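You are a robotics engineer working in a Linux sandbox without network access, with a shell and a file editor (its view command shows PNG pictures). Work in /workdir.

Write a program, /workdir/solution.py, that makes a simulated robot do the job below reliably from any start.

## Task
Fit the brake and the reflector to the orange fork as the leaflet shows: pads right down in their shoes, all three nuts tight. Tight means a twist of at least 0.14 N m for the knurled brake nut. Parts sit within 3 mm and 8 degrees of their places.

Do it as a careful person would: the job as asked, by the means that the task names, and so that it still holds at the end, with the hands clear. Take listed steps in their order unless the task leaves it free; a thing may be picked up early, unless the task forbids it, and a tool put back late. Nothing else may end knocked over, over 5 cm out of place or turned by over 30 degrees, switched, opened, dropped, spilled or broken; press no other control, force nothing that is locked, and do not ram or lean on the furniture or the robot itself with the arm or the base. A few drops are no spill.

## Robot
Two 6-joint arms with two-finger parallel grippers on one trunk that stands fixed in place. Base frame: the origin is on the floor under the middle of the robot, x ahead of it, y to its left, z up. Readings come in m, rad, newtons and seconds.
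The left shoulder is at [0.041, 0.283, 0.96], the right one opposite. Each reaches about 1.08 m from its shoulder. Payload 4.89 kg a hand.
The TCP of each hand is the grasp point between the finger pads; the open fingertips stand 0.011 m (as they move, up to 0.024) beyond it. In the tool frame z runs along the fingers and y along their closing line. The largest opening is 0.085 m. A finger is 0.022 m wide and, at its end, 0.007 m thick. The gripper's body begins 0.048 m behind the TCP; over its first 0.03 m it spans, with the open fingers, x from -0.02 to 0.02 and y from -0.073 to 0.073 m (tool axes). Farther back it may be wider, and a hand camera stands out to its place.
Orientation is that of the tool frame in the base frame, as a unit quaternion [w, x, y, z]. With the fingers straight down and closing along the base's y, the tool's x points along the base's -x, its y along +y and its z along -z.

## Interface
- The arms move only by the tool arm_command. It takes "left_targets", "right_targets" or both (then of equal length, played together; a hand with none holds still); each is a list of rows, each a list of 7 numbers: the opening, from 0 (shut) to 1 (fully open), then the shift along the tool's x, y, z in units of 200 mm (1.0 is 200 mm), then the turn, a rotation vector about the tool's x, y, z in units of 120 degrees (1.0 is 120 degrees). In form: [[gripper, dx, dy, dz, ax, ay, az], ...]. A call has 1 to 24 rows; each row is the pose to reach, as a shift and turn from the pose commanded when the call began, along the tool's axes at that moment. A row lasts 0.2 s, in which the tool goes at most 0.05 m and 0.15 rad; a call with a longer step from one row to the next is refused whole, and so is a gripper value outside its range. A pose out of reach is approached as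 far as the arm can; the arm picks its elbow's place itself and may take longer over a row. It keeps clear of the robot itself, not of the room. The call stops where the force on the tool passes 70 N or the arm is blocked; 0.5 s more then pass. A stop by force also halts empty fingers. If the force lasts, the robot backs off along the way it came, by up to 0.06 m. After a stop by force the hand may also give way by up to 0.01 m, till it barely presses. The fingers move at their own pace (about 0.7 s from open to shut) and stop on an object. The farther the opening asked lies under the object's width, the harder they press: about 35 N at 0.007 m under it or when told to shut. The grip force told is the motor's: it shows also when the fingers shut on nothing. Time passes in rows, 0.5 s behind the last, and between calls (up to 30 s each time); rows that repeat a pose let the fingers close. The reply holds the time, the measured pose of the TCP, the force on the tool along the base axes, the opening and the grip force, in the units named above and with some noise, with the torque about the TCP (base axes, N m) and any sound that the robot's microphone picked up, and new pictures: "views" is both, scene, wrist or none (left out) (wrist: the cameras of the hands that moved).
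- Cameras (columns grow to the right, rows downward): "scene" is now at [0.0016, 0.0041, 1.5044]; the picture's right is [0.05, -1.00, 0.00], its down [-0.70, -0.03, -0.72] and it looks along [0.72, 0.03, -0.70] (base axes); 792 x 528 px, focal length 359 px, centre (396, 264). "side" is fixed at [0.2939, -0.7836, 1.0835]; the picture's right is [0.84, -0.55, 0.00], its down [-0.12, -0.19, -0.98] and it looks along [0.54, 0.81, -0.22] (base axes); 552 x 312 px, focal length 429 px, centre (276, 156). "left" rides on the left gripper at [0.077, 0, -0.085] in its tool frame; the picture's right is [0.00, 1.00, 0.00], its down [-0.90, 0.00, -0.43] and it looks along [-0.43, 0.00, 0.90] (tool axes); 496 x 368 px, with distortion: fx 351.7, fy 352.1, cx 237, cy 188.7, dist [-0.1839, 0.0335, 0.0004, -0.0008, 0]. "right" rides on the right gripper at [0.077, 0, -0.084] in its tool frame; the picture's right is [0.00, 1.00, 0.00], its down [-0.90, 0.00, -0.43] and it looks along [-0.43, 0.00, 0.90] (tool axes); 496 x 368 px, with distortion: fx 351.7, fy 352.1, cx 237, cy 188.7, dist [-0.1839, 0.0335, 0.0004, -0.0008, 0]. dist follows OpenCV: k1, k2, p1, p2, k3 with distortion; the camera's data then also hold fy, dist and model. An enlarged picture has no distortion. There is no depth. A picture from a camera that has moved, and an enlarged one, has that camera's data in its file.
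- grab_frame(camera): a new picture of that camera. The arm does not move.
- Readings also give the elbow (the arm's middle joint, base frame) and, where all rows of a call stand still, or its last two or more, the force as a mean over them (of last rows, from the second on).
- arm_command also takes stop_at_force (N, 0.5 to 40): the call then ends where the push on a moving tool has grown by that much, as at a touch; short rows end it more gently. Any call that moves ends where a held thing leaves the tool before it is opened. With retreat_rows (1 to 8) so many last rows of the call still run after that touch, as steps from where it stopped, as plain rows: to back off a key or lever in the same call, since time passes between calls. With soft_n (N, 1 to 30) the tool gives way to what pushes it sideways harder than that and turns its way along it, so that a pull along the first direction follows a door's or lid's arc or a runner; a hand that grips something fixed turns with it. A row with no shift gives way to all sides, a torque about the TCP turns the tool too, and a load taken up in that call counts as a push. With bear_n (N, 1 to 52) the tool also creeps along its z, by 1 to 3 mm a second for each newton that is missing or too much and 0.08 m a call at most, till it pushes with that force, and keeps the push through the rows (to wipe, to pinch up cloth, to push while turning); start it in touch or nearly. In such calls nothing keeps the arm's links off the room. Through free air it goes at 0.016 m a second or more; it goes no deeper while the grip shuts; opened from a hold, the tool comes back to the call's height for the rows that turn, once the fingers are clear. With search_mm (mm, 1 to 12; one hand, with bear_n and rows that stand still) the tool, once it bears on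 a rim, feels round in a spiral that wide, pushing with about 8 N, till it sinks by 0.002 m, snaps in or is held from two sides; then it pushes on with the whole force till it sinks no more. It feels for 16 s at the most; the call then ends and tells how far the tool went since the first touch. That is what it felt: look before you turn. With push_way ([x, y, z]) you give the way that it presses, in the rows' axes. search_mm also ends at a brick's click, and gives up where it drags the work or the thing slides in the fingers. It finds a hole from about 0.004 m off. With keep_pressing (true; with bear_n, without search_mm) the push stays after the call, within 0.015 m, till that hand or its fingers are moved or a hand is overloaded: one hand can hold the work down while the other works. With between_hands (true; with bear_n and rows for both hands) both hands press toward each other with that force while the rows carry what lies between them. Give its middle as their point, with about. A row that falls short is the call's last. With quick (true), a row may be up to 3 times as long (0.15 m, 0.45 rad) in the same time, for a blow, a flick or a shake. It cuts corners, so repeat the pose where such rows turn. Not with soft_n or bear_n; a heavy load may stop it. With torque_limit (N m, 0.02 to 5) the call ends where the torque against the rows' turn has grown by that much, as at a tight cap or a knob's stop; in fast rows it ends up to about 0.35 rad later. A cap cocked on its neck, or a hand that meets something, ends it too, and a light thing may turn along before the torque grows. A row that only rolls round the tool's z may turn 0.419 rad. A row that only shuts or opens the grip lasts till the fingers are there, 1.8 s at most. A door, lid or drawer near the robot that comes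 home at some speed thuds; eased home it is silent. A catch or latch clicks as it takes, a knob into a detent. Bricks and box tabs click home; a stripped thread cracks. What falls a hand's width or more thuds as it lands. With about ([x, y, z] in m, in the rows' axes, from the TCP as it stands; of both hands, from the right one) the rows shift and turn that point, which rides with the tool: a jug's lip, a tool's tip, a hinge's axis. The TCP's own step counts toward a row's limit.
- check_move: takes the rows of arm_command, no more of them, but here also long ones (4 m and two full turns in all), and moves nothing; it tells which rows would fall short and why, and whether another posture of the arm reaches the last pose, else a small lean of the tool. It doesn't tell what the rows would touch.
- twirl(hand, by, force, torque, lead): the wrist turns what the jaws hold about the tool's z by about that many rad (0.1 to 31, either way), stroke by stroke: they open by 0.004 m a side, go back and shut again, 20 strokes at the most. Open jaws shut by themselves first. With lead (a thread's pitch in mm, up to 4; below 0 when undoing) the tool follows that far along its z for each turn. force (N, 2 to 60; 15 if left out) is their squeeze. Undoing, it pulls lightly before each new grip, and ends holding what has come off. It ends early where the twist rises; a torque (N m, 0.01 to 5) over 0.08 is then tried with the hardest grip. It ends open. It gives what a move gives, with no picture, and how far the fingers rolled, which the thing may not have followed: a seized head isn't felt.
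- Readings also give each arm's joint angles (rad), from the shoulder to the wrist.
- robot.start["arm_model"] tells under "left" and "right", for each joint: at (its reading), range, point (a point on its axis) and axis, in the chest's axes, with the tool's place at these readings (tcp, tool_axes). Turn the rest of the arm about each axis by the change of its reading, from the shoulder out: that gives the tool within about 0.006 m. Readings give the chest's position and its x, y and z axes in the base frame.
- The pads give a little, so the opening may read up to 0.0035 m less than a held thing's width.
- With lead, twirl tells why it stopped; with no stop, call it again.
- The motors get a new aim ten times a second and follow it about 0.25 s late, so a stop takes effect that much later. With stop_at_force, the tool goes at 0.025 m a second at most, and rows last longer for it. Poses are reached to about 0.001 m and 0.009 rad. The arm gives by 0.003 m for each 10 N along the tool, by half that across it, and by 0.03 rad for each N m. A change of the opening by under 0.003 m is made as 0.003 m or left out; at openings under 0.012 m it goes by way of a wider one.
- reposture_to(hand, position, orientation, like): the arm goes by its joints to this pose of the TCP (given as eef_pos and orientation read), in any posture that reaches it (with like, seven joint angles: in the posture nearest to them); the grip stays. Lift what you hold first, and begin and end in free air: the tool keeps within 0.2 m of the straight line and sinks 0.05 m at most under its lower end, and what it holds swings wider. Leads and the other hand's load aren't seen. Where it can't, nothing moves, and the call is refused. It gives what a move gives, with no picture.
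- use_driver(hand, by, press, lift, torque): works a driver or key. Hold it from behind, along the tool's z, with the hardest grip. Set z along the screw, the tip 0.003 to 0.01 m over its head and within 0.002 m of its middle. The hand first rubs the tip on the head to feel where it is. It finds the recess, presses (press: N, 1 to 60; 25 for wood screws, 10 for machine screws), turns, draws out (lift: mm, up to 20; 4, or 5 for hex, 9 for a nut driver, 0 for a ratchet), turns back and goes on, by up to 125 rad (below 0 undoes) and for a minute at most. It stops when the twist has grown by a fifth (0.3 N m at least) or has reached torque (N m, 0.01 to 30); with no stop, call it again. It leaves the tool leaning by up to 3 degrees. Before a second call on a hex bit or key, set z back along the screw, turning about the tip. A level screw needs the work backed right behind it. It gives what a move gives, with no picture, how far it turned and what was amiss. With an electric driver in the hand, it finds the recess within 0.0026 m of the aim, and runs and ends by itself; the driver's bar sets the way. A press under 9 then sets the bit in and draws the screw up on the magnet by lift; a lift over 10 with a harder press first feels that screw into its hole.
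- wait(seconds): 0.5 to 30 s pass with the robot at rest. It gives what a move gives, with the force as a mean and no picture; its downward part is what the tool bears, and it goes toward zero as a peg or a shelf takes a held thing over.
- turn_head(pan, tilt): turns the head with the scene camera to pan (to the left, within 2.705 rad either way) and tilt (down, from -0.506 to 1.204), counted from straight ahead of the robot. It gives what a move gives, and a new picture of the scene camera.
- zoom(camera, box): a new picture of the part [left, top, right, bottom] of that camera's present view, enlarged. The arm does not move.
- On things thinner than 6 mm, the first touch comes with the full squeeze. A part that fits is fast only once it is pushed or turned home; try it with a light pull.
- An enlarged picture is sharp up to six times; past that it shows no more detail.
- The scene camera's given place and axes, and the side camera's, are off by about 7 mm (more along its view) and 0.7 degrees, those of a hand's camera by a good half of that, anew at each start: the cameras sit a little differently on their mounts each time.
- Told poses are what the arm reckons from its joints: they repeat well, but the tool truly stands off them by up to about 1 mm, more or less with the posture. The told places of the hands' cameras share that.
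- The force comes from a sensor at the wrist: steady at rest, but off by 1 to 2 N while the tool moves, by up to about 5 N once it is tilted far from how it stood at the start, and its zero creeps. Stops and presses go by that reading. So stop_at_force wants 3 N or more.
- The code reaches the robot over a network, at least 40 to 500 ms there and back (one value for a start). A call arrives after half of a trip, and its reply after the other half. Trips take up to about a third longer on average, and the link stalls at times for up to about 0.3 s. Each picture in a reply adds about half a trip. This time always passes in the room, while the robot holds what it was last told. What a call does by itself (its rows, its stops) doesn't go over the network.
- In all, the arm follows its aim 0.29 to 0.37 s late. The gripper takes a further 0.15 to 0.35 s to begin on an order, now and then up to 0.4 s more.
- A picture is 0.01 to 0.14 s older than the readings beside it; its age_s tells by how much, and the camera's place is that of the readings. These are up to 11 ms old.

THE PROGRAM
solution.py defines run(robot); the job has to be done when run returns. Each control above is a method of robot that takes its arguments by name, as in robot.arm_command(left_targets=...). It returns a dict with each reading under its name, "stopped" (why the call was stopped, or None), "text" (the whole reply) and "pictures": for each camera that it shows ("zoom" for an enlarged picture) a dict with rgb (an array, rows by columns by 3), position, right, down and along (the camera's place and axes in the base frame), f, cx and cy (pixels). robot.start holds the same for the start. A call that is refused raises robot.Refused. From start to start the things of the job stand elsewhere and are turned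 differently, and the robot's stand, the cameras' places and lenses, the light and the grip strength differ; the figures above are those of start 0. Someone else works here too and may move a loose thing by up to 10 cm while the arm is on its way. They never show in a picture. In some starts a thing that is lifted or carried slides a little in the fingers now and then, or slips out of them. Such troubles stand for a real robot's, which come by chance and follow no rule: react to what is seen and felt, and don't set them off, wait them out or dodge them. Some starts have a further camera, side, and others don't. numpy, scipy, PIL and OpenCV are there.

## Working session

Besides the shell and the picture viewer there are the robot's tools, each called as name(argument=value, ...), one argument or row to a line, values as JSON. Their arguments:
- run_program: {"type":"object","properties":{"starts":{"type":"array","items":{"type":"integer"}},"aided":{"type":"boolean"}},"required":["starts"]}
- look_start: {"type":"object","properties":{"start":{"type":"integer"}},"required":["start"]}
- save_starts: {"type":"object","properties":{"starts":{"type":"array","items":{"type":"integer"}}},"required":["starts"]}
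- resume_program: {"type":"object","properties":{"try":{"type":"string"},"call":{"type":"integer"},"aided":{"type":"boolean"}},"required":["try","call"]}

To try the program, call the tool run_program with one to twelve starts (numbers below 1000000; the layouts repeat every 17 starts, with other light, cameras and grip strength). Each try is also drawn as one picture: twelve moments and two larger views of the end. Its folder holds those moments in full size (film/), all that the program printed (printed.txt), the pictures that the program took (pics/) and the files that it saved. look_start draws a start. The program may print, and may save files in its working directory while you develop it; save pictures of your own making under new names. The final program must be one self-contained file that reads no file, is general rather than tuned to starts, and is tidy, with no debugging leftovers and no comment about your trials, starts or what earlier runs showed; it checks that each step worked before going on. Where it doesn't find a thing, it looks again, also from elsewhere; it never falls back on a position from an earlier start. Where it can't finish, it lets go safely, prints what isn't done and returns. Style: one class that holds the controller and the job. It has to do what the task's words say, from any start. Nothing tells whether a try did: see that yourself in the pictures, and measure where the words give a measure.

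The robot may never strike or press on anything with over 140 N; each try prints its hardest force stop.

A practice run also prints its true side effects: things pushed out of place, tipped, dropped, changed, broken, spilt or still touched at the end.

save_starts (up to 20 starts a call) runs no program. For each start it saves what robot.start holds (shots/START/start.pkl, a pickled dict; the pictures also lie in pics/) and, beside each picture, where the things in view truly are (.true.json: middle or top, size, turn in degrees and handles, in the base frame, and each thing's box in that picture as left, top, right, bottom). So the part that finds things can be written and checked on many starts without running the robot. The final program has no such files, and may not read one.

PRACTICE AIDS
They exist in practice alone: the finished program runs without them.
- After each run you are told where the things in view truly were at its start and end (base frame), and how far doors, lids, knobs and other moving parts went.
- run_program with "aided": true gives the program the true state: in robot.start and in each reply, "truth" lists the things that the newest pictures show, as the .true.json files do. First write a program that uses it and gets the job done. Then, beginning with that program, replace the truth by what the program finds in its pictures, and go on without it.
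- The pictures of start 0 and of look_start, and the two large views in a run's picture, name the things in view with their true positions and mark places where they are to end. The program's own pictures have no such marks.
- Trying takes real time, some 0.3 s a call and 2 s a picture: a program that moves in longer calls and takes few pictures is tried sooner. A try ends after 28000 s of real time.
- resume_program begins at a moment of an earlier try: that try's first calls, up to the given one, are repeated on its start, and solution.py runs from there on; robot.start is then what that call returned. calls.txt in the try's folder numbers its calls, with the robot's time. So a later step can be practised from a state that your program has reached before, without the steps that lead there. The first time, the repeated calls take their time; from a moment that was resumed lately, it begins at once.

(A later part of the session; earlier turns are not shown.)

View /tmp/m.png

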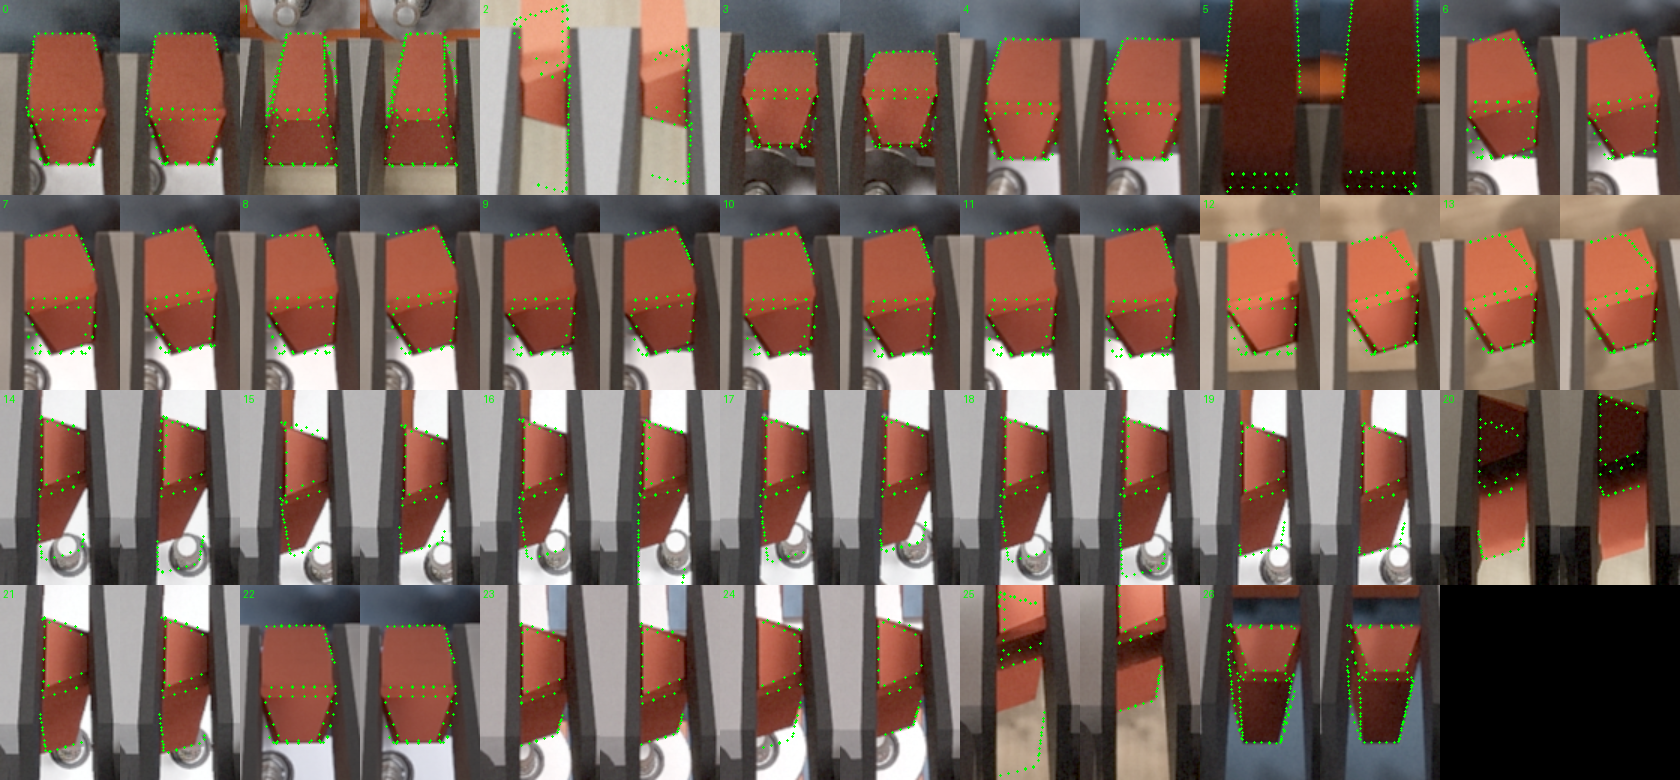

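```bash
cd /workdir; ls; wc -l src/*.py; cat dev/make.sh; cat src/a_geom.py src/b_kit.py
```

```text
dev
pics
runs
shots
solution.py
src
src_ctx3
src_ctx4
src_ctx6a
src_ctx7a
src_ctx7b
src_ctx8a
src_ctx8b
start0
  222 src/a_geom.py
  162 src/b_kit.py
  281 src/c_vision.py
  213 src/d_control.py
  680 src/e_job.py
 1558 total
#!/bin/bash
# usage: make.sh [dev-tail]; builds dev/job.py and solution.py
cd /workdir; cat src/[a-e]_*.py > dev/job.py
if [ -n "$1" ]; then printf 'import sys; sys.path.insert(0,"/workdir/dev")\n' > solution.py; cat dev/job.py dev/harness.py "$1" >> solution.py; else cp dev/job.py solution.py; fi
"""Fit the rim brake and the reflector to the fork in its jig.

Lengths are in mm, angles in rad, and a pose is a 4 x 4 matrix. The kit's frame
lies on the board, midway between the two brake studs, with x toward the crown.
A part's frame lies at its leading end, with z up once it is fitted.
"""
import contextlib
import functools
import itertools
from types import SimpleNamespace as Record

import cv2
import numpy as np
from numpy.linalg import inv, norm
from scipy.optimize import differential_evolution, least_squares
from scipy.spatial.distance import cdist
from scipy.spatial.transform import Rotation

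HANDS = ("left", "right")
DEG = np.pi / 180
UP = np.array([0.0, 0.0, 1.0])
LEVEL = np.array([1, 1, 0, 0, 0, 1])  # the shifts and turns that are open to a thing on a table
PINCH = np.array([0.0, 0.0, 17.0])  # where the fingers hold a part, in the tool's frame
SHOULDERS = {"left": np.array([60, 420, 960]), "right": np.array([60, -420, 960])}


# ------------------------------------------------------------------ poses and arms

def unit(v):
    return v / np.maximum(norm(v, axis=-1, keepdims=True), 1e-12)


def twist(values):
    """Poses from rows of a shift and a rotation vector."""
    values = np.asarray(values, float)
    poses = np.broadcast_to(np.eye(4), values.shape[:-1] + (4, 4)).copy()
    poses[..., :3, :3] = Rotation.from_rotvec(values[..., 3:]).as_matrix()
    poses[..., :3, 3] = values[..., :3]
    return poses


def untwist(pose):
    return np.r_[pose[:3, 3], Rotation.from_matrix(pose[:3, :3]).as_rotvec()]


def shift(x=0.0, y=0.0, z=0.0):
    return twist([x, y, z, 0, 0, 0])


def turn(x=0.0, y=0.0, z=0.0):
    return twist([0, 0, 0, x, y, z])


def from_axes(x, y, z, origin):
    pose = np.eye(4)
    pose[:3] = np.column_stack([x, y, z, origin])
    left, _, right = np.linalg.svd(pose[:3, :3])
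    pose[:3, :3] = left @ right
    return pose


def carry(pose, points):
    """Points given in a pose's frame, in the frame around it; takes a stack of poses too."""
    return points @ np.swapaxes(pose[..., :3, :3], -1, -2) + pose[..., None, :3, 3]


def swung(axis, pose, start, end, step=0.14):
    """A pose turned round the z of `axis` in even steps from one angle to another."""
    angles = np.linspace(start, end, int(abs(end - start) / step) + 2)
    return axis @ twist(np.outer(angles, [0, 0, 0, 0, 0, 1])) @ inv(axis) @ pose


def leaning(lean, heading):
    """The tool leaning toward a heading, its closing line level and its camera on top."""
    return turn(z=heading) @ turn(y=-lean) @ turn(x=np.pi)


def wrist_joints(hand, tools):
    """Where the three joints of the wrist lie at these tool poses, from the hand back to the forearm."""
    side = 1 if hand == "right" else -1
    last = tools[..., :3, 3] - 242 * tools[..., :3, 2]
    way = last - SHOULDERS[hand]
    pan = np.arctan2(way[..., 1], way[..., 0]) - side * np.arcsin(np.minimum(1, 134 / norm(way[..., :2], axis=-1)))
    across = np.stack([-np.sin(pan), np.cos(pan), 0 * pan], -1)
    middle = last - 100 * unit(np.cross(tools[..., :3, 2], across))
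    return np.stack([last, middle, middle - side * 134 * across], -2)


def posture(hand, tools):
    """The roll of the last joint at these tool poses, and the reach to spare (below 0: none)."""
    last, middle, first = np.moveaxis(wrist_joints(hand, tools), -2, 0)
    roll = np.arctan2(((last - middle) * tools[..., :3, 1]).sum(-1), ((middle - last) * tools[..., :3, 0]).sum(-1))
    bent = abs((unit(middle - first) * tools[..., :3, 2]).sum(-1)) < 0.92
    return roll, np.where(bent, 816 - norm(first - SHOULDERS[hand], axis=-1), -1.0)


def reach(hand, tools):
    """The reach to spare, or below 0 where the last joint is too near its stop."""
    roll, spare = posture(hand, tools)
    return np.where(abs(roll) < 2.95, spare, -1.0)


# ------------------------------------------------------------------ shapes

def circle(radius, x=0.0, y=0.0, corners=32):
    angles = (np.arange(corners) + 0.5) * 2 * np.pi / corners
    return np.c_[x + radius * np.cos(angles), y + radius * np.sin(angles)]


def oblong(x0, x1, y0, y1):
    return np.array([(x0, y0), (x1, y0), (x1, y1), (x0, y1)], float)


def prism(outline, z0, z1, upper=None, axes=(0, 1, 2)):
    """A convex solid between two outlines."""
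    ends = (outline, z0), (outline if upper is None else upper, z1)
    return [np.c_[np.array(flat, float), np.full(len(flat), z)][:, axes] for flat, z in ends]


def box(x0, x1, y0, y1, z0, z1):
    return prism(oblong(x0, x1, y0, y1), z0, z1)


def rod(radius, z0, z1, x=0.0, y=0.0, tip=None):
    return prism(circle(radius, x, y), z0, z1, circle(tip or radius, x, y))


def rim(outline, z):
    """An edge in an upward face, such as the mouth of a hole."""
    return prism(outline, z, z)[:1]


def moved(pose, pieces):
    return [[carry(pose, end) for end in piece] for piece in pieces]


def make_shape(pieces, step=1.5):
    """Convex solids, and points along their edges with the two faces that meet there."""
    solids, edges = [], []
    for piece in pieces:
        low, high = piece[0], piece[-1]
        low_next, high_next, n = np.roll(low, -1, 0), np.roll(high, -1, 0), len(low)
        if len(piece) == 1:
            up = unit(np.cross(low[1] - low[0], low[2] - low[1]))
            edges += [(a, b, up, up, False, -1) for a, b in zip(low, low_next)]
            continue
        lid = np.cross(low[1] - low[0], low[2] - low[1])
        faces = unit(np.vstack([np.cross(low_next - low, high - low), lid, lid]))
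        anchors, corners = np.vstack([low, low[0], high[0]]), np.vstack(piece)
        middle = corners.mean(0)
        faces *= np.sign(((anchors - middle) * faces).sum(1))[:, None]
        for i in range(n):
            edges += [(low[i], low_next[i], faces[i], faces[n], False, len(solids)),
                      (high[i], high_next[i], faces[i], faces[n + 1], False, len(solids)),
                      (low[i], high[i], faces[i], faces[(i - 1) % n], n > 12, len(solids))]
        solids.append(Record(faces=faces, levels=(faces * anchors).sum(1), corners=corners, middle=middle,
                             radius=norm(corners - middle, axis=1).max()))
    start, end, face_a, face_b, smooth, owner = (np.array(column) for column in zip(*edges))
    counts = np.maximum(1, np.round(norm(end - start, axis=1) / step)).astype(int)
    edge = np.repeat(np.arange(len(start)), counts)
    part = np.concatenate([(np.arange(count) + 0.5) / count for count in counts])
    points = start[edge] + (end - start)[edge] * part[:, None]
    bare = np.ones(len(points), bool)
    for index, solid in enumerate(solids):
        bare &= np.isin(owner[edge], (index, -1)) | (outside([solid], points) > 0.1)
    edge = edge[bare]
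    return Record(solids=solids, points=points[bare], along=unit(end - start)[edge],
                  face_a=face_a[edge], face_b=face_b[edge], smooth=smooth[edge])


def outside(solids, points):
    """About how far each point lies outside the solids."""
    return np.min([(points @ solid.faces.T - solid.levels).max(-1) for solid in solids], 0)


def filling(shape, count):
    """Points spread evenly through a shape."""
    cloud = np.random.default_rng(0).uniform(shape.points.min(0), shape.points.max(0), (40 * count, 3))
    return cloud[outside(shape.solids, cloud) < 0][:count]


def hidden(solids, points, eye):
    """Which points have one of the solids between themselves and the eye."""
    covered, rays = np.zeros(len(points), bool), unit(points - eye)
    for solid in solids:
        offset = solid.middle - eye
        near = np.flatnonzero(offset @ offset - (rays @ offset) ** 2 < solid.radius ** 2)
        if len(near):
            rate = (eye - points[near]) @ solid.faces.T
            cross = (solid.levels - 0.08 - points[near] @ solid.faces.T) / np.where(rate, rate, 1e-9)
            covered[near] |= np.where(rate < 0, cross, 0).max(1).clip(0) < np.where(rate < 0, 1, cross).min(1)
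    return covered


def finger_tip(gap):
    """How far the fingertips stand beyond the TCP."""
    return 24 - 13 * (max(gap - 10, 0) / 75) ** 2


def finger_boxes(gap):
    """The finger on the tool's +y side, as boxes."""
    tip, half = finger_tip(gap), gap / 2
    return [(-11, 11, half, half + 7, tip - 38, tip), (-8, 8, half, half + 14, tip - 50, tip - 9),
            (-20, 20, half, half + 27, -50, tip - 42)]


@functools.lru_cache(None)
def hand_boxes(gap):
    """The middles and half sizes of boxes round the +y side of a hand and its camera, and the whole hand's corners."""
    tip = finger_tip(gap)
    links = [(-8, 8, gap / 2, gap / 2 + 22, tip - 50, tip - 28), (-9, 9, 0, 34 + gap / 2.2, -78, tip - 46),
             (-20, 20, 0, 55 + gap / 5, -90, -50)]
    boxes = np.array(finger_boxes(gap) + links + [(-38, 38, 0, 63, -165, -78), (40, 100, 0, 45, -118, -68),
                                                  (-46, 46, 0, 46, -290, -165)])
    middles, halves = (boxes[:, 1::2] + boxes[:, ::2]) / 2, (boxes[:, 1::2] - boxes[:, ::2]) / 2
    corners = (middles[:, None] + halves[:, None] * list(itertools.product((-1, 1), repeat=3))).reshape(-1, 3)
    return middles, halves, np.vstack([corners, corners * [1, -1, 1]])


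def fingers(gap):
    finger = [box(*sides) for sides in finger_boxes(gap)]
    return make_shape(finger + moved(turn(z=np.pi), finger), 50)


# ------------------------------------------------------------------ the kit

def brake_arm(side):
    """The cradle arm has its shoe on the side +1, the clamp arm on the side -1."""
    pieces = [rod(11.5, 0, 16), rod(1.4, -3.3, 0, x=-9),
              prism([(0, -8.4), (42, -7.2), (42, 6.1), (0, 8.4)], 6.9, 16),
              prism([(42, -7.2), (102.5, 2.2), (102.5, 9.5), (42, 6.1)], 6.9, 16),
              prism(circle(3, 30, 11, 16), 4, 16.3, axes=(0, 2, 1)), box(25.6, 34.4, -13.6, -6, 6.5, 15.5),
              box(21, 39, 16.3, 19.5, -33, 16), box(21, 39, 16.3, 24.1, -35, -33),
              prism([(21, 19.5), (23.5, 19.5), (25, 24.1), (21, 24.1)], -33, 16),
              prism([(39, 19.5), (36.5, 19.5), (35, 24.1), (39, 24.1)], -33, 16),
              box(96, 107.7, 0, 11.8, 5.6, 17) if side > 0 else prism(circle(5.7, 97.6, 5.9, 6), 16, 19.8)]
    return moved(np.diag([1, side, 1, 1]), pieces) + [rim(circle(5.1), 16)]


def pad():
    whole = [(-6, -3.93), (6, -3.93), (3.8, 3.93), (-3.8, 3.93)]
    end = [(-4.8, -3.05), (4.8, -3.05), (2.55, 3.05), (-2.55, 3.05)]
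    return [prism(end, 0, 1.8, whole), prism(whole, 2, 58), prism(whole, 58.2, 60, end)]


def booster():
    """Its holes count fourfold, since its outline tells little of how it is turned."""
    angles = np.linspace(-122, 122, 25) * DEG
    spine = np.c_[29.9 + 51.7 * np.cos(angles), 50 * np.sin(angles)]
    out = 8.9 * unit(np.c_[50 * np.cos(angles), 51.7 * np.sin(angles)])
    inner, outer = spine - out, spine + out
    return ([prism([inner[i], outer[i], outer[i + 1], inner[i + 1]], 0, 5) for i in range(len(angles) - 1)]
            + [piece for y in (-42, 42) for piece in [rod(9, 0, 5, y=y)] + 4 * [rim(circle(3.5, y=y), 5)]])


def reflector():
    body = [(28, -22), (32, -26), (60, -26), (64, -22), (64, 22), (60, 26), (32, 26), (28, 22)]
    return [box(-9, 29, -9, 9, 0, 3), prism(body, 0, 8), box(30.4, 61.5, -23.5, 23.5, 8, 10.1),
            rim(circle(3.5), 3), rim(circle(2.95, 19), 3)]


def ring(radius, height):
    return [rod(radius, 0, height), rim(circle(3.95), height)]


def boss():
    return [box(-14, 12, -11, 11, -5, 0), rod(4, 0, 15.7), rod(3, 15.7, 41.2), rod(3, 41.2, 43, tip=2),
            rim(oblong(-11, -7, -2, 2), 0)]


def crown():
    return [box(-10, 52, -9.4, 9.4, -8, 0), rod(3, 0, 11.5), rod(3, 11.5, 13, tip=2), rod(2.5, 0, 5.5, x=19)]


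def rest():
    return [rod(6, 0, 42), rod(4, 42, 50), box(69, 81, -15, 15, 0, 47)]


def pocket():
    return [box(-11, 11, -8.7, 8.7, 0, 14), rim(oblong(-7, 7, -4.7, 4.7), 14)]


def peg():
    return [rod(5.2, 0, 12), rod(2.6, 12, 14.5, tip=2.2)]


def tubes(radius, height, *bends):
    """Level tubes from each point of the board to the next."""
    return [moved(shift(x0, y0, height) @ turn(z=np.arctan2(y1 - y0, x1 - x0)) @ turn(y=np.pi / 2),
                  [prism(circle(radius, corners=16), 0, np.hypot(x1 - x0, y1 - y0))])[0]
            for (x0, y0), (x1, y1) in zip(bends, bends[1:])]


def make_thing(name, pieces, pose, **more):
    """Something on the board, with a thinned cloud of its points for keeping clear of it."""
    shape = make_shape(pieces)
    cloud = shape.points[np.unique(np.round(shape.points / 2), axis=0, return_index=True)[1]]
    return Record(name=name, pieces=pieces, shape=shape, pose=pose, cloud=cloud, **more)


def make_part(name, pieces, colour, home, sites, stands=(), marks=((0, 0, 0),), sight=0.0, is_round=False, flip=None,
              lying=(np.eye(4),), propped=()):
    """A loose part. Each site is a point between two faces to grip, their heading, their distance and a cost.

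    As it is fitted, the camera should see its marks, looking `sight` away from straight down. It is the same
    again after a `flip`. It rests on the board at the tilts `lying`, and against something at those `propped`.
    """
    part = make_thing(name, pieces, home, colour=colour, sites=sites, stands=stands, marks=np.array(marks, float),
                      sight=sight, is_round=is_round, fitted=False, nudges=0, twist=0.0, last_seen=None, misses=[])
    part.filling = filling(part.shape, 70)
    part.middle = shift(*part.filling.mean(0))
    part.size = norm(part.shape.points - part.middle[:3, 3], axis=1).max()
    part.spins = np.array([turn(z=count * SPIN) for count in range(round(2 * np.pi / SPIN) if is_round else 1)])
    part.flips = [np.eye(4)] if flip is None else [np.eye(4), flip]
    part.lying, part.propped = ([shift(z=-carry(tilt @ inv(part.middle), part.cloud)[:, 2].min()) @ tilt @ inv(part.middle)
                                 for tilt in tilts] for tilts in (lying, propped))
    return part


def squared(part, pose):
    """The pose tipped about the part's middle to the nearest tilt at which it lies or stands."""
    alike = np.vstack([pose @ flip @ part.spins for flip in part.flips])
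    ups = np.vstack([alike[:, :3, :3] @ lie[2, :3] for lie in part.lying + part.propped])
    up, middle = ups[ups[:, 2].argmax()], shift(*(pose @ part.middle)[:3, 3])
    return middle @ turn(*unit(np.cross(up, UP)) * np.arccos(min(up[2], 1))) @ inv(middle) @ pose


def make_seat(base, pose, depth, drop=0.0, push=0.0, play=3.5, slew=np.pi, threaded=False):
    """A place on a base, reached straight down through `depth`.

    The last `drop` of that is left to gravity, or else the part is pushed home with `push` newtons.
    A part is on its seat when it shows no more than `play` above it and `slew` askew.
    """
    return Record(base=base, pose=pose, depth=depth, drop=drop, push=push, play=play, slew=slew, threaded=threaded)


def pose_on(seat, height=0.0):
    return seat.base.pose @ shift(z=height) @ seat.pose


def offset(part, seat):
    """The shift and the turn of a part from where it lies on a seat."""
    return untwist(inv(pose_on(seat)) @ part.pose)


def is_caught(part, seat):
    """Whether a part is so far down its way to a seat that it can't fall off."""
    off = offset(part, seat)
    return norm(off[:2]) < 3 and -4 < off[2] < seat.depth / 2 + 3


def is_on(part, seat):
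    off = offset(part, seat)
    return norm(off[:2]) < 2 and -4 < off[2] < seat.play and abs(off[5]) <= seat.slew * (1 + part.nudges)


def ground(points, margin=4):
    """The height to stay above at these points of the kit's frame, allowing for clutter off the board."""
    x, y = points[..., 0], points[..., 1]
    on_plate, on_board = ((abs(x - x0) < half_x + margin) & (abs(y - y0) < half_y + margin)
                          for x0, y0, half_x, half_y in ((17, 0, 208, 68), (0, -75, 420, 160)))
    zones = [abs(x - 110) > 800, y > 150, (abs(x) > 460) & (y > -60), on_plate, on_board]
    return np.select(zones, [1000, 260, 130, 6, 0], -9)


def heights(part, pose):
    """How far above the ground the points of a part lie, with the benefit of the doubt near an edge."""
    points = carry(pose, part.cloud)
    return points[:, 2] - ground(points, -3)


BENCH_HEIGHT = 740
NUT_WIDTH, PITCH = 18, 1
TIGHT, SURELY_TIGHT = 0.14, 0.165  # N m: the twist asked for, and the same with a margin for the sensor's noise
REGRIP_COST = 2
SPIN, FIRST_TURN = 7.5 * DEG, 30 * DEG
NEAR, FAR, CROWN = shift(0, -42, 66), shift(0, 42, 66), shift(135, 0, 68)
STUDS = moved(NEAR, boss()) + moved(FAR, boss()) + moved(CROWN, crown())
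LEGS = [tube for side in (-1, 1) for tube in tubes(11.5, 48, *np.array(
    [(-240, 52), (70, 46), (95, 39), (113, 22), (119, 0)]) * [1, side])]
PLATE = [box(-190, 225, -68, 68, 0, 6)]
JIG = (LEGS + PLATE + tubes(19, 48, (120, 0), (150, 0)) + tubes(15, 48, (150, 0), (255, 0))
       + [box(75, 87, -7, 7, 6, 96), box(205, 219, -18, 18, 6, 66), box(202, 222, -22, 22, 6, 46)]
       + [box(-178, -150, y - 17, y + 17, 6, 67) for y in (-51, 51)])
```

```bash
cd /workdir; cat src/c_vision.py
```

```text
# ------------------------------------------------------------------ pictures

def make_view(picture, mount=np.eye(4), screens=()):
    """An undistorted picture with its camera, and the shapes that stand in its way."""
    told = from_axes(picture["right"], picture["down"], picture["along"], 1000 * np.array(picture["position"]))
    image = cv2.GaussianBlur(np.log(picture["rgb"].astype("f4") + 25), (0, 0), 0.7)
    return Record(rgb=picture["rgb"], image=image, told=told, camera=told @ mount, f=picture["f"],
                  centre=np.array([picture["cx"], picture["cy"]]) - 0.5, screens=list(screens), edges=None)


def project(view, points):
    local = (points - view.camera[:3, 3]) @ view.camera[:3, :3]
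    return local[..., :2] / np.maximum(local[..., 2:], 1) * view.f + view.centre


def in_frame(view, pixels):
    return ((pixels > 3) & (pixels < np.array(view.rgb.shape[1::-1]) - 4)).all(-1)


def pixel_index(view, pixels):
    index = np.clip(pixels + 0.5, 0, np.array(view.rgb.shape[1::-1]) - 1).astype(int)
    return index[..., 1], index[..., 0]


def pixels_per_mm(view, point):
    return view.f / norm(point - view.camera[:3, 3])


def calibrate(views):
    """How a hand's camera truly sits on its mount, from the points that several views share.

    Gives that pose and the points, or None where the views share too few.
    """
    sift, features, pairs = cv2.SIFT_create(contrastThreshold=0.015), [], []
    for view in views:
        spots, looks = sift.detectAndCompute(cv2.cvtColor(view.rgb, cv2.COLOR_RGB2GRAY), None)
        if len(spots) > 10:
            flat = (np.array([spot.pt for spot in spots]) - 0.25 - view.centre) / view.f
            features.append((view.told, np.c_[flat, np.ones(len(flat))], looks))
    for (told_a, rays_a, looks_a), (told_b, rays_b, looks_b) in itertools.combinations(features, 2):
        if norm((told_a - told_b)[:3, 3]) > 20:
            pairs += [(told_a, rays_a[best.queryIdx], told_b, rays_b[best.trainIdx])
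                      for best, second in cv2.BFMatcher().knnMatch(looks_a, looks_b, k=2)
                      if best.distance < 0.7 * second.distance]
    if len(pairs) < 60:
        return None
    told_a, rays_a, told_b, rays_b = (np.array(column) for column in zip(*pairs))

    def crossings(values):
        a, b = told_a @ twist(values), told_b @ twist(values)
        way_a, way_b = np.einsum("nij,nj->ni", a[:, :3, :3], rays_a), np.einsum("nij,nj->ni", b[:, :3, :3], rays_b)
        across, base = np.cross(way_a, way_b), (b - a)[:, :3, 3]
        depth = (np.cross(base, way_b) * across).sum(1) / (across ** 2).sum(1)
        return (unit(across) * base).sum(1) * 220 / depth, a[:, :3, 3] + way_a * depth[:, None], depth

    values, usual = np.zeros(6), np.repeat([50, 0.1], 3)
    misses, _, depth = crossings(values)
    sound = (abs(misses) < 12) & (depth > 80) & (depth < 450)
    for scale in (3, 1, 0.3):
        values = least_squares(lambda v: np.r_[crossings(v)[0][sound], v / usual], values,
                               loss="cauchy", f_scale=scale, x_scale=usual).x
    misses, points, _ = crossings(values)
    points = points[sound & (abs(misses) < 0.5)]
    return (twist(values), points) if len(points) > 50 else None


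def visible(view, shape, pose, screens=()):
    """The numbers of the shape's edge points that show in a view, thinned where an edge is seen end on."""
    eye = view.camera[None, :3, 3]
    own_eye = carry(inv(pose), eye)[0]
    sight = unit(own_eye - shape.points)
    front_a, front_b = (sight * shape.face_a).sum(1) > 0, (sight * shape.face_b).sum(1) > 0
    seen = np.flatnonzero(np.where(shape.smooth, front_a != front_b, front_a | front_b)
                          & (np.arange(len(sight)) * 0.618 % 1 < 2 * norm(np.cross(sight, shape.along), axis=1))
                          & in_frame(view, project(view, carry(pose, shape.points))))
    for other, place in [(shape, pose)] + [screen for screen in (*view.screens, *screens) if screen[0] is not shape]:
        points = carry(inv(place) @ pose, shape.points[seen])
        seen = seen[~hidden(other.solids, points, carry(inv(place), eye)[0])]
    return seen


def edge_distances(view):
    """For each of eight directions, how far each pixel is from an edge that runs that way."""
    if view.edges is None:
        smooth = cv2.GaussianBlur(view.image, (0, 0), 1.0)
        dx, dy = (cv2.Sobel(smooth, cv2.CV_32F, *order) * 1000 for order in ((1, 0), (0, 1)))
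        level = max(2.5 * np.median(np.hypot(dx, dy).max(2)), 120)
        on_edge = cv2.Canny(dx.astype("i2"), dy.astype("i2"), 0.7 * level, 1.4 * level, L2gradient=True) > 0
        way = np.arctan2(-2 * (dx * dy).sum(2), (dy ** 2 - dx ** 2).sum(2))
        view.edges = np.array([
            cv2.distanceTransform(np.uint8(~(on_edge & (np.cos(way - k * np.pi / 4) > 0.7))), cv2.DIST_L2, 3)
            for k in range(8)], "f2")
    return view.edges


def edge_hits(view, shape, chosen, poses, tolerance):
    """For each pose and each of the chosen edge points, how near a like edge of the picture lies: from 0 to 1."""
    pixels = project(view, carry(poses, shape.points[chosen]))
    way = project(view, carry(poses, shape.points[chosen] + shape.along[chosen])) - pixels
    sector = np.round(np.arctan2(way[..., 1], way[..., 0]) * 8 / np.pi).astype(int) % 8
    distance = edge_distances(view)[(sector, *pixel_index(view, pixels))].astype("f4")
    return 1 / (1 + (distance / max(1, tolerance * pixels_per_mm(view, poses[0, :3, 3]))) ** 2)


def edge_scores(views, shape, poses, tolerance, screens=()):
    """For poses much like the first, the share of the shape's edges that the pictures bear out."""
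    hits = [np.zeros((len(poses), 10))]
    for view in views:
        seen = visible(view, shape, poses[0], screens)
        hits.append(edge_hits(view, shape, seen[::1 + len(seen) // 250], poses, tolerance))
    return np.hstack(hits).mean(1)


def outline_scores(views, shape, poses, tolerance):
    """Like edge_scores for poses of all kinds, without regard to what hides an edge."""
    chosen, scores = np.random.default_rng(0).permutation(np.flatnonzero(~shape.smooth))[:80], []
    for view in views:
        eyes = carry(inv(poses), view.camera[None, :3, 3])[:, 0]
        front = np.any([eyes @ faces.T > (shape.points[chosen] * faces).sum(1)
                        for faces in (shape.face_a[chosen], shape.face_b[chosen])], 0)
        scores.append((edge_hits(view, shape, chosen, poses, tolerance) * front).sum(1) / front.sum(1))
    return np.mean(scores, 0)


def edge_planes(view, shape, pose, seen, span):
    """Seek a picture's edge within span of each point: planes through the eye, and their weights."""
    points = carry(pose, shape.points[seen])
    pixels = project(view, points)
    along = unit(project(view, points + shape.along[seen] @ pose[:3, :3].T) - pixels)
    across, scale = along[:, ::-1] * [-1, 1], pixels_per_mm(view, points.mean(0))
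    width = max(span * scale, 2)
    steps, profile = np.arange(-np.ceil(width) - 1.5, np.ceil(width) + 1.6, 0.5), 0
    for aside in np.array([-1, 0, 1]) * max(1, 0.4 * scale):
        grid = (pixels[:, None] + across[:, None] * steps[:, None] + along[:, None] * aside).astype("f4")
        profile = profile + cv2.remap(view.image, grid, None, cv2.INTER_LINEAR, borderMode=cv2.BORDER_REPLICATE) / 3
    slope, steps = norm(profile[:, 2:] - profile[:, :-2], axis=2), steps[2:-2]
    before, here, after = slope[:, :-2], slope[:, 1:-1], slope[:, 2:]
    merit = np.where((here >= before) & (here >= after), np.sqrt(here) * np.exp(-(steps / width) ** 2), 0)
    best = np.arange(len(seen)), merit.argmax(1)
    offset = steps[best[1]] + 0.25 * (before - after)[best] / np.minimum((before - 2 * here + after)[best], -1e-9)
    level = ((pixels - view.centre) * across).sum(1) + offset
    planes = unit(np.c_[across, -level / view.f]) @ view.camera[:3, :3].T
    return planes, np.where(merit[best] > 0, np.minimum(1, here[best] / 0.08), 0)


def fit(views, shape, guess, slack, about=None, screens=()):
    """The pose near a guess at which a shape's edges lie on those in the pictures, and how well.

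    slack is the likely error of the guess, along and about the axes of the frame `about`.
    """
    about = guess if about is None else about
    slack, rest, rng = np.maximum(slack, 1e-4), inv(about) @ guess, np.random.default_rng(0)
    extent = max(norm(carry(rest, shape.points).std(0)), 4)
    tolerance, herd = slack[:3].max() / 2, np.zeros((1, 6))
    spread = 1.3 * slack
    while tolerance > 0.3:
        herd = np.vstack([herd, herd[rng.integers(len(herd), size=700)] + spread * rng.normal(size=(700, 6))])
        scores = edge_scores(views, shape, about @ twist(herd) @ rest, tolerance, screens)
        herd = herd[np.argsort(0.002 * ((herd / slack) ** 2).sum(1) - scores)[:25]]
        spread = np.minimum(0.5 * slack, tolerance * np.repeat([1, 1 / extent], 3))
        tolerance *= 0.65
    values = herd[0]
    for span in (1.2, 0.8, 0.6, 0.4, 0.4):
        pose, rows = about @ twist(values) @ rest, [np.zeros((0, 8))]
        for view in views:
            seen = visible(view, shape, pose, screens)
            if len(seen):
                planes, weights = edge_planes(view, shape, pose, seen, span)
                points = carry(pose, shape.points[seen])
                own, arms = planes @ about[:3, :3], carry(inv(about), points) - values[:3]
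                misses = ((points - view.camera[:3, 3]) * planes).sum(1)
                rows.append(np.c_[own, np.cross(arms, own), misses, weights])
        rows, change = np.vstack(rows), np.zeros(6)
        slopes, misses, weights = rows[:, :6], rows[:, 6], rows[:, 7]
        for _ in range(5):
            weighed = slopes.T * weights ** 2 / (1 + ((misses + slopes @ change) * 3 / span) ** 2) / 0.5 ** 2
            change = -np.linalg.solve(weighed @ slopes + np.diag(slack ** -2), weighed @ misses + values / slack ** 2)
        values = values + change
    pose = about @ twist(values) @ rest
    return pose, edge_scores(views, shape, pose[None], 0.4, screens)[0]


def tint(view, colour):
    """How much each pixel has a colour, from 0 to 1; most of them count against the board's wood."""
    red, green, blue = cv2.split(view.image)
    wood = (red - blue > -0.05) & (red - blue < 0.7) & (red > np.percentile(red, 25))
    redness, yellowness = (hue - np.median(hue[wood] if wood.any() else hue) for hue in (red - green, green - blue))
    shades = {"orange": [(red - blue - 0.8) / 0.3], "blue": [(blue - red - 0.05) / 0.2],
              "grey": [(-redness - yellowness - 0.05) / 0.12, (redness + 0.25) / 0.08],
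              "red": [(redness - 0.3) / 0.2, (0.55 * redness - yellowness) / 0.1],
              "brass": [(yellowness - 0.1) / 0.15, (0.25 - redness) / 0.1]}[colour]
    return np.min(shades, 0).clip(0, 1)


def covered(view, screens):
    """1 at the pixels that one of these shapes covers, else 0."""
    mask = np.zeros(view.rgb.shape[:2], "u1")
    for shape, pose in screens:
        for solid in shape.solids:
            corners = project(view, carry(pose, solid.corners)).clip(-9999, 9999)
            cv2.fillConvexPoly(mask, cv2.convexHull(np.int32(corners + 0.5)), 1)
    return mask


def uncovered(view, screens):
    return 1 - cv2.dilate(covered(view, screens), np.ones((7, 7)))


def fit_blob(view, shape, colour, guess, slack, about):
    """A rough pose, maybe far from the guess, at which a shape shows its edges and fills the blob of its colour."""
    shade = (2 * tint(view, colour) - 1) * uncovered(view, [screen for screen in view.screens if screen[0] is not shape])
    area = (covered(view, [(shape, guess)]) * (shade != 0)).sum() + 100

    def poses(values):
        return about @ twist(values.T * slack) @ inv(about) @ guess

    def costs(values):
        masks = (covered(view, [(shape, pose)]) for pose in poses(values))
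        filled = np.array([cv2.mean(shade, mask)[0] * cv2.countNonZero(mask) for mask in masks]) / area
        return 0.01 * (values ** 2).sum(0) - filled - outline_scores([view], shape, poses(values), 0.6)

    return poses(differential_evolution(costs, [(-3, 3)] * 6, "randtobest1bin", 60, tol=0, seed=0, polish=False,
                                        x0=np.zeros(6), vectorized=True, updating="deferred").x)


def blob_scorer(views, cues, coarse, known=()):
    """A function of poses and a blur that tells how well they put points on blobs of their colour.

    cues are pairs of a colour and points in the thing's frame. What the known shapes cover is passed over.
    """
    tints = [(view, points, tint(view, colour) * uncovered(view, [*view.screens, *known]))
             for view in views for colour, points in cues]

    def blurred(shade, spread):
        size = (2 * int(1.22 * spread) + 1,) * 2
        return cv2.blur(cv2.blur(shade, size), size)

    def score(poses, blur):
        scores, shown = np.zeros(len(poses)), np.ones(len(poses))
        for view, points, shade in tints:
            scale = pixels_per_mm(view, poses[:, :3, 3].mean(0))
            blobs = blurred(shade, 0.6 * blur * scale) - blurred(shade, (1.2 * blur + 0.6 * coarse) * scale)
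            pixels = project(view, carry(poses, points))
            inside = in_frame(view, pixels)
            scores += (blobs[pixel_index(view, pixels)] * inside).mean(1)
            shown += inside.mean(1)
        return scores / np.sqrt(shown * len(tints) ** 2 / (len(tints) + 1))

    return score


def ranked(score, poses, blur):
    """The poses in the order of their scores, best first, and those scores."""
    poses = np.random.default_rng(0).permutation(poses)
    scores = np.concatenate([score(batch, blur) for batch in np.array_split(poses, 1 + len(poses) // 3000)])
    order = np.argsort(-scores)
    return poses[order], scores[order]


def hunt(score, poses, points, jitter, coarse, count):
    """Up to `count` unlike poses of a thing with these points, bred from the given ones, and their scores.

    The blur shrinks from `coarse` as they breed; jitter weighs the base's six axes.
    """
    rng, extent = np.random.default_rng(0), max(norm(points.std(0)), 6)
    for blur in np.geomspace(coarse, coarse / 6, 9):
        poses, scores = (column[:3000] for column in ranked(score, poses, blur))
        order, marks, leaders = np.arange(len(poses)), carry(poses, points[:12]), []
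        while len(order) and len(leaders) < 3 * count:
            leaders.append(order[0])
            unlike = norm(marks - marks[0], axis=2).mean(1) > 0.4 * extent
            order, marks = order[unlike], marks[unlike]
        best, scores = poses[leaders], scores[leaders]
        steps = twist(rng.normal(size=(120 * len(best), 6)) * jitter * blur * np.repeat([0.6, 0.6 / extent], 3))
        poses = np.repeat(best, 120, 0)
        pivots = carry(poses, points.mean(0)[None])[:, 0]
        steps[:, :3, 3] += pivots - np.einsum("nij,nj->ni", steps[:, :3, :3], pivots)
        poses = np.vstack([best, steps @ poses])
    return best[:count], scores[:count]
```

```bash
cd /workdir; cat src/d_control.py
```

```text
# ------------------------------------------------------------------ the robot and the job

class BrakeFitter:
    """Drives the two arms and does the leaflet's steps. A RuntimeError tells of a mishap."""

    def __init__(self, robot):
        self.robot, self.reply = robot, robot.start
        self.aim = {hand: self.tool(hand) for hand in HANDS}
        self.opening = {hand: self.gap(hand) for hand in HANDS}
        self.lens = {hand: robot.start["pictures"][hand] for hand in HANDS}
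        self.eye = {hand: inv(self.tool(hand)) @ make_view(self.lens[hand]).told for hand in HANDS}
        self.mount = {hand: np.eye(4) for hand in HANDS}
        self.hand = self.kit = self.load = self.grip = self.width = self.origin = None
        self.lay_out()

    # ---- readings

    def tool(self, hand):
        w, x, y, z = self.reply[f"{hand}_orientation"]
        return twist(np.r_[1000 * np.array(self.reply[f"{hand}_eef_pos"]), Rotation.from_quat([x, y, z, w]).as_rotvec()])

    def gap(self, hand):
        return 1000 * self.reply[f"{hand}_finger_gap"]

    def force(self):
        return np.array(self.reply[f"{self.hand}_wrist_force"])

    # ---- motion of the hand in use

    def play(self, steps, **options):
        """Go through pairs of a tool pose and an opening; says whether one of the options stopped that."""
        hand = self.hand
        for first in range(0, len(steps), 18):
            batch, back = steps[first:first + 18], inv(self.aim[hand])
            if first:
                batch = [(pose, self.opening[hand]) for pose in self.line(self.aim[hand], batch[0][0], 48)[:-1]] + batch
            rows = [[min(1.0, opening / 85), *(untwist(back @ pose) / np.repeat([200, 120 * DEG], 3)).tolist()]
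                    for pose, opening in batch]
            self.reply = self.robot.arm_command(**{f"{hand}_targets": rows}, **options)
            self.aim[hand], self.opening[hand] = batch[-1]
            self.take_bearings(0 if self.reply["stopped"] else 5)
            if self.load is not None and abs(self.gap(hand) - self.width + 1) > 3.5:
                self.lose(self.load, self.tool(hand) @ self.grip)
            if self.reply["stopped"]:
                if not options:
                    raise RuntimeError(self.reply["stopped"])
                return True
        return False

    def take_bearings(self, tolerance):
        """Reckon from where the tool stands, if that is farther than this from where it was sent."""
        stray = untwist(inv(self.aim[self.hand]) @ self.tool(self.hand))
        if max(norm(stray[:3]), 100 * norm(stray[3:])) > tolerance:
            self.aim[self.hand] = self.tool(self.hand)

    def follow(self, poses, **options):
        return self.play([(pose, self.opening[self.hand]) for pose in poses], **options)

    def line(self, start, goal, step=40):
        """Poses along a straight way, each within one row of the last."""
        way, swing = (goal - start)[:3, 3], untwist(inv(start) @ goal)[3:]
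        count = int(max(norm(way) / step, norm(swing) / 0.13)) + 1
        return [shift(*way * part) @ start @ turn(*swing * part) for part in np.arange(1, count + 1) / count]

    def move(self, goal, step=40, **options):
        return self.follow(self.line(self.aim[self.hand], goal, step), **options)

    def settle(self, goal, grip, size, tolerance):
        """Come down to the goal till a thing of this size, held with this grip, is right over its place."""
        aim, points = goal, carry(grip, np.array([[0, size, 0], [0, -size, 0]]))
        for _ in range(6):
            self.follow(self.line(self.aim[self.hand], shift(z=4) @ aim) + [shift(z=2) @ aim, aim])
            tool = self.tool(self.hand)
            miss = norm((carry(tool, points) - carry(goal, points))[:, :2], axis=1).max()
            if miss < tolerance:
                break
            aim = self.aim[self.hand] @ twist(0.8 * untwist(inv(tool) @ goal))
        if miss > 2.5:
            raise RuntimeError("the hand can't get over its place")

    def set_opening(self, opening):
        self.play([(self.aim[self.hand], opening)])

    def crossing(self, start, goal):
        """Poses between two in free air, spinning the way round that the last joint allows."""
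        leans, spins = [], []
        for pose in (start, goal):
            hinge = np.cross(-UP, pose[:3, 2])
            leans.append(unit(hinge) * np.arctan2(norm(hinge), -pose[2, 2]))
            upright = turn(*-leans[-1]) @ pose
            spins.append(np.arctan2(upright[1, 0], upright[0, 0]))
        way, swing = (goal - start)[:3, 3], leans[1] - leans[0]
        for spin in (spins[1] - spins[0] + np.pi) % (2 * np.pi) - np.pi + np.array([0, -2, 2]) * np.pi:
            count = int(max(norm(way) / 36, (norm(swing) + abs(spin)) / 0.13)) + 1
            poses = np.array([shift(*start[:3, 3] + way * part) @ turn(*leans[0] + swing * part)
                              @ turn(z=spins[0] + spin * part) @ turn(x=np.pi) for part in np.linspace(0, 1, count + 1)])
            if abs(np.diff(posture(self.hand, poses)[0])).max() < 1.5:
                return poses
        raise RuntimeError("the wrist has no way to its next pose")

    def travel(self, goal, land=True):
        """Rise as far as needed, cross, and come down to the goal or stay clear above it."""
        start = self.aim[self.hand]
        level, cloud = self.crossing(start, goal), self.obstacles()
        gap, room = (85, 7) if self.load is None else (self.gap(self.hand), 11)
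        for floor in min(start[2, 3], goal[2, 3]) + np.arange(0, 301, 15):
            poses = level.copy()
            poses[:, 2, 3] = np.maximum(poses[:, 2, 3], floor)
            for _ in range(40):
                poses[posture(self.hand, poses)[1] < 2, 0, 3] -= 3
            between = [pose for a, b in zip(poses, poses[1:]) for pose in self.line(a, b, 12)]
            if self.kit is None or all(self.clearance(self.hand, inv(self.kit) @ pose, gap, cloud, self.load) > room
                                       for pose in between):
                break
        stops = [start, *poses] + [goal] * land
        self.follow([pose for a, b in zip(stops, stops[1:]) if abs(a - b).max() > 1e-3 for pose in self.line(a, b, 45)])
        self.take_bearings(1)

    def use(self, hand):
        """Make this the hand in use, with the other one out of the way."""
        if self.hand not in (None, hand):
            self.park()
        self.hand = hand

    def park(self):
        side = 1 if self.hand == "left" else -1
        self.travel(shift(560, 400 * side, 1040) @ leaning(0.2, -0.9 * side))

    # ---- keeping clear

    def things(self, *left_out):
        return [thing for thing in self.fixtures + self.parts
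                if thing.pose is not None and not any(thing is other for other in (self.load, *left_out))]

    def obstacles(self, *left_out):
        return np.vstack([carry(thing.pose, thing.cloud) for thing in self.things(*left_out)])

    def clearance(self, hand, tool, gap, cloud, load=None):
        """About how far the hand and wrist stay from the cloud and the ground, all in the kit's frame.

        The ground counts as 1 mm lower, since the fingertips may touch it.
        """
        middles, halves, corners = hand_boxes(round(gap))
        joints = carry(inv(self.kit), wrist_joints(hand, self.kit @ tool))
        lowest = np.vstack([carry(tool, corners), joints - 62 * UP, joints + [62, 62, 0], joints - [62, 0, 0]])
        least = (lowest[:, 2] - ground(lowest)).min() + 1
        low = cloud[cloud[:, 2] > lowest[:, 2].min() - 12]
        if len(low):
            x, y, z = carry(inv(tool), low).T
            near = (abs(x) < 112) & (abs(y) < 112) & (z < 36)
            near = np.array([x[near], abs(y[near]), z[near]])
            least = min(least, cdist(joints, low).min() - 62)
            least = (abs(near - middles[..., None]) - halves[..., None]).max(1).min(initial=least)
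        if load is not None:
            least = min(least, heights(load, tool @ self.grip).min(), self.part_clearance(load, tool @ self.grip, cloud))
        return least

    def part_clearance(self, part, pose, cloud):
        near = carry(inv(pose), cloud[norm(cloud - (pose @ part.middle)[:3, 3], axis=1) < part.size + 15])
        return outside(part.shape.solids, near).min(initial=15)

    # ---- looking

    def look(self, point=None, half=None):
        """A view from the hand in use, whole or enlarged to show `half` mm each way from a point."""
        hand, lens = self.hand, self.lens[self.hand]
        size = np.array(lens["rgb"].shape[1::-1], float)
        centre = extent = size / 2
        if point is not None:
            local = carry(inv(self.tool(hand) @ self.eye[hand] @ self.mount[hand]), point[None])[0]
            flat = local[:2] / local[2]
            bent = flat * (1 + lens["dist"][0] * (flat @ flat) + lens["dist"][1] * (flat @ flat) ** 2)
            extent = size * np.clip(lens["f"] * half / local[2] / size[1], 1 / 11, 0.5)
            centre = np.clip(bent * lens["f"] + [lens["cx"], lens["cy"]], extent, size - extent)
        shown = self.robot.zoom(camera=hand, box=[*(centre - extent).tolist(), *(centre + extent).tolist()])
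        screens = [(fingers(self.gap(hand) - 1.6), self.tool(hand))]
        if self.load is not None:
            screens.append((self.load.shape, self.tool(hand) @ self.grip))
        return make_view(shown["pictures"]["zoom"], self.mount[hand], screens)

    def vantages(self, hand, point, distance):
        """Tool poses that the hand can take with its camera on a point, from unlike sides and distances."""
        side, cloud = (-1 if hand == "left" else 1), self.obstacles()
        for lean, heading, farther in ((25, 40, 0.2), (50, 35, -0.1), (45, 100, 0.15), (-5, 100, -0.1), (-5, 35, 0.1),
                                       (62, 70, 0.1), (62, 35, 0.25), (45, 65, -0.1), (25, 75, 0)):
            pose = leaning(lean * DEG, side * heading * DEG)
            pose = shift(*point - (pose @ self.eye[hand] @ shift(z=distance * (1 + farther)))[:3, 3]) @ pose
            if reach(hand, pose) > 4 and self.clearance(hand, inv(self.kit) @ pose, 85, cloud) > 20:
                yield pose

    def inspect(self, point, half, count, distance=210):
        """Views of a point of the kit's frame from several sides."""
        point, views = carry(self.kit, np.array([point]))[0], []
        if self.load is None:
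            self.opening[self.hand] = 85
        for pose in itertools.islice(self.vantages(self.hand, point, distance), count):
            self.travel(pose)
            views.append(self.look(point, half))
        return views

    def look_twice(self, tool, point, half):
        """Two views of a point from either side of a tool pose, drawn back so that the fingers hide little."""
        views = []
        for back, aside in ((45, 30), (30, -25)):
            self.travel(shift(*aside * unit(tool[:2, 1]) - back * unit(tool[:2, 0])) @ tool, land=False)
            views.append(self.look(point, half))
        return views

    def screens(self, *left_out):
        """What on the board may hide a thing from the camera."""
        return [(thing.shape, self.kit @ thing.pose) for thing in self.things(*left_out)]
```

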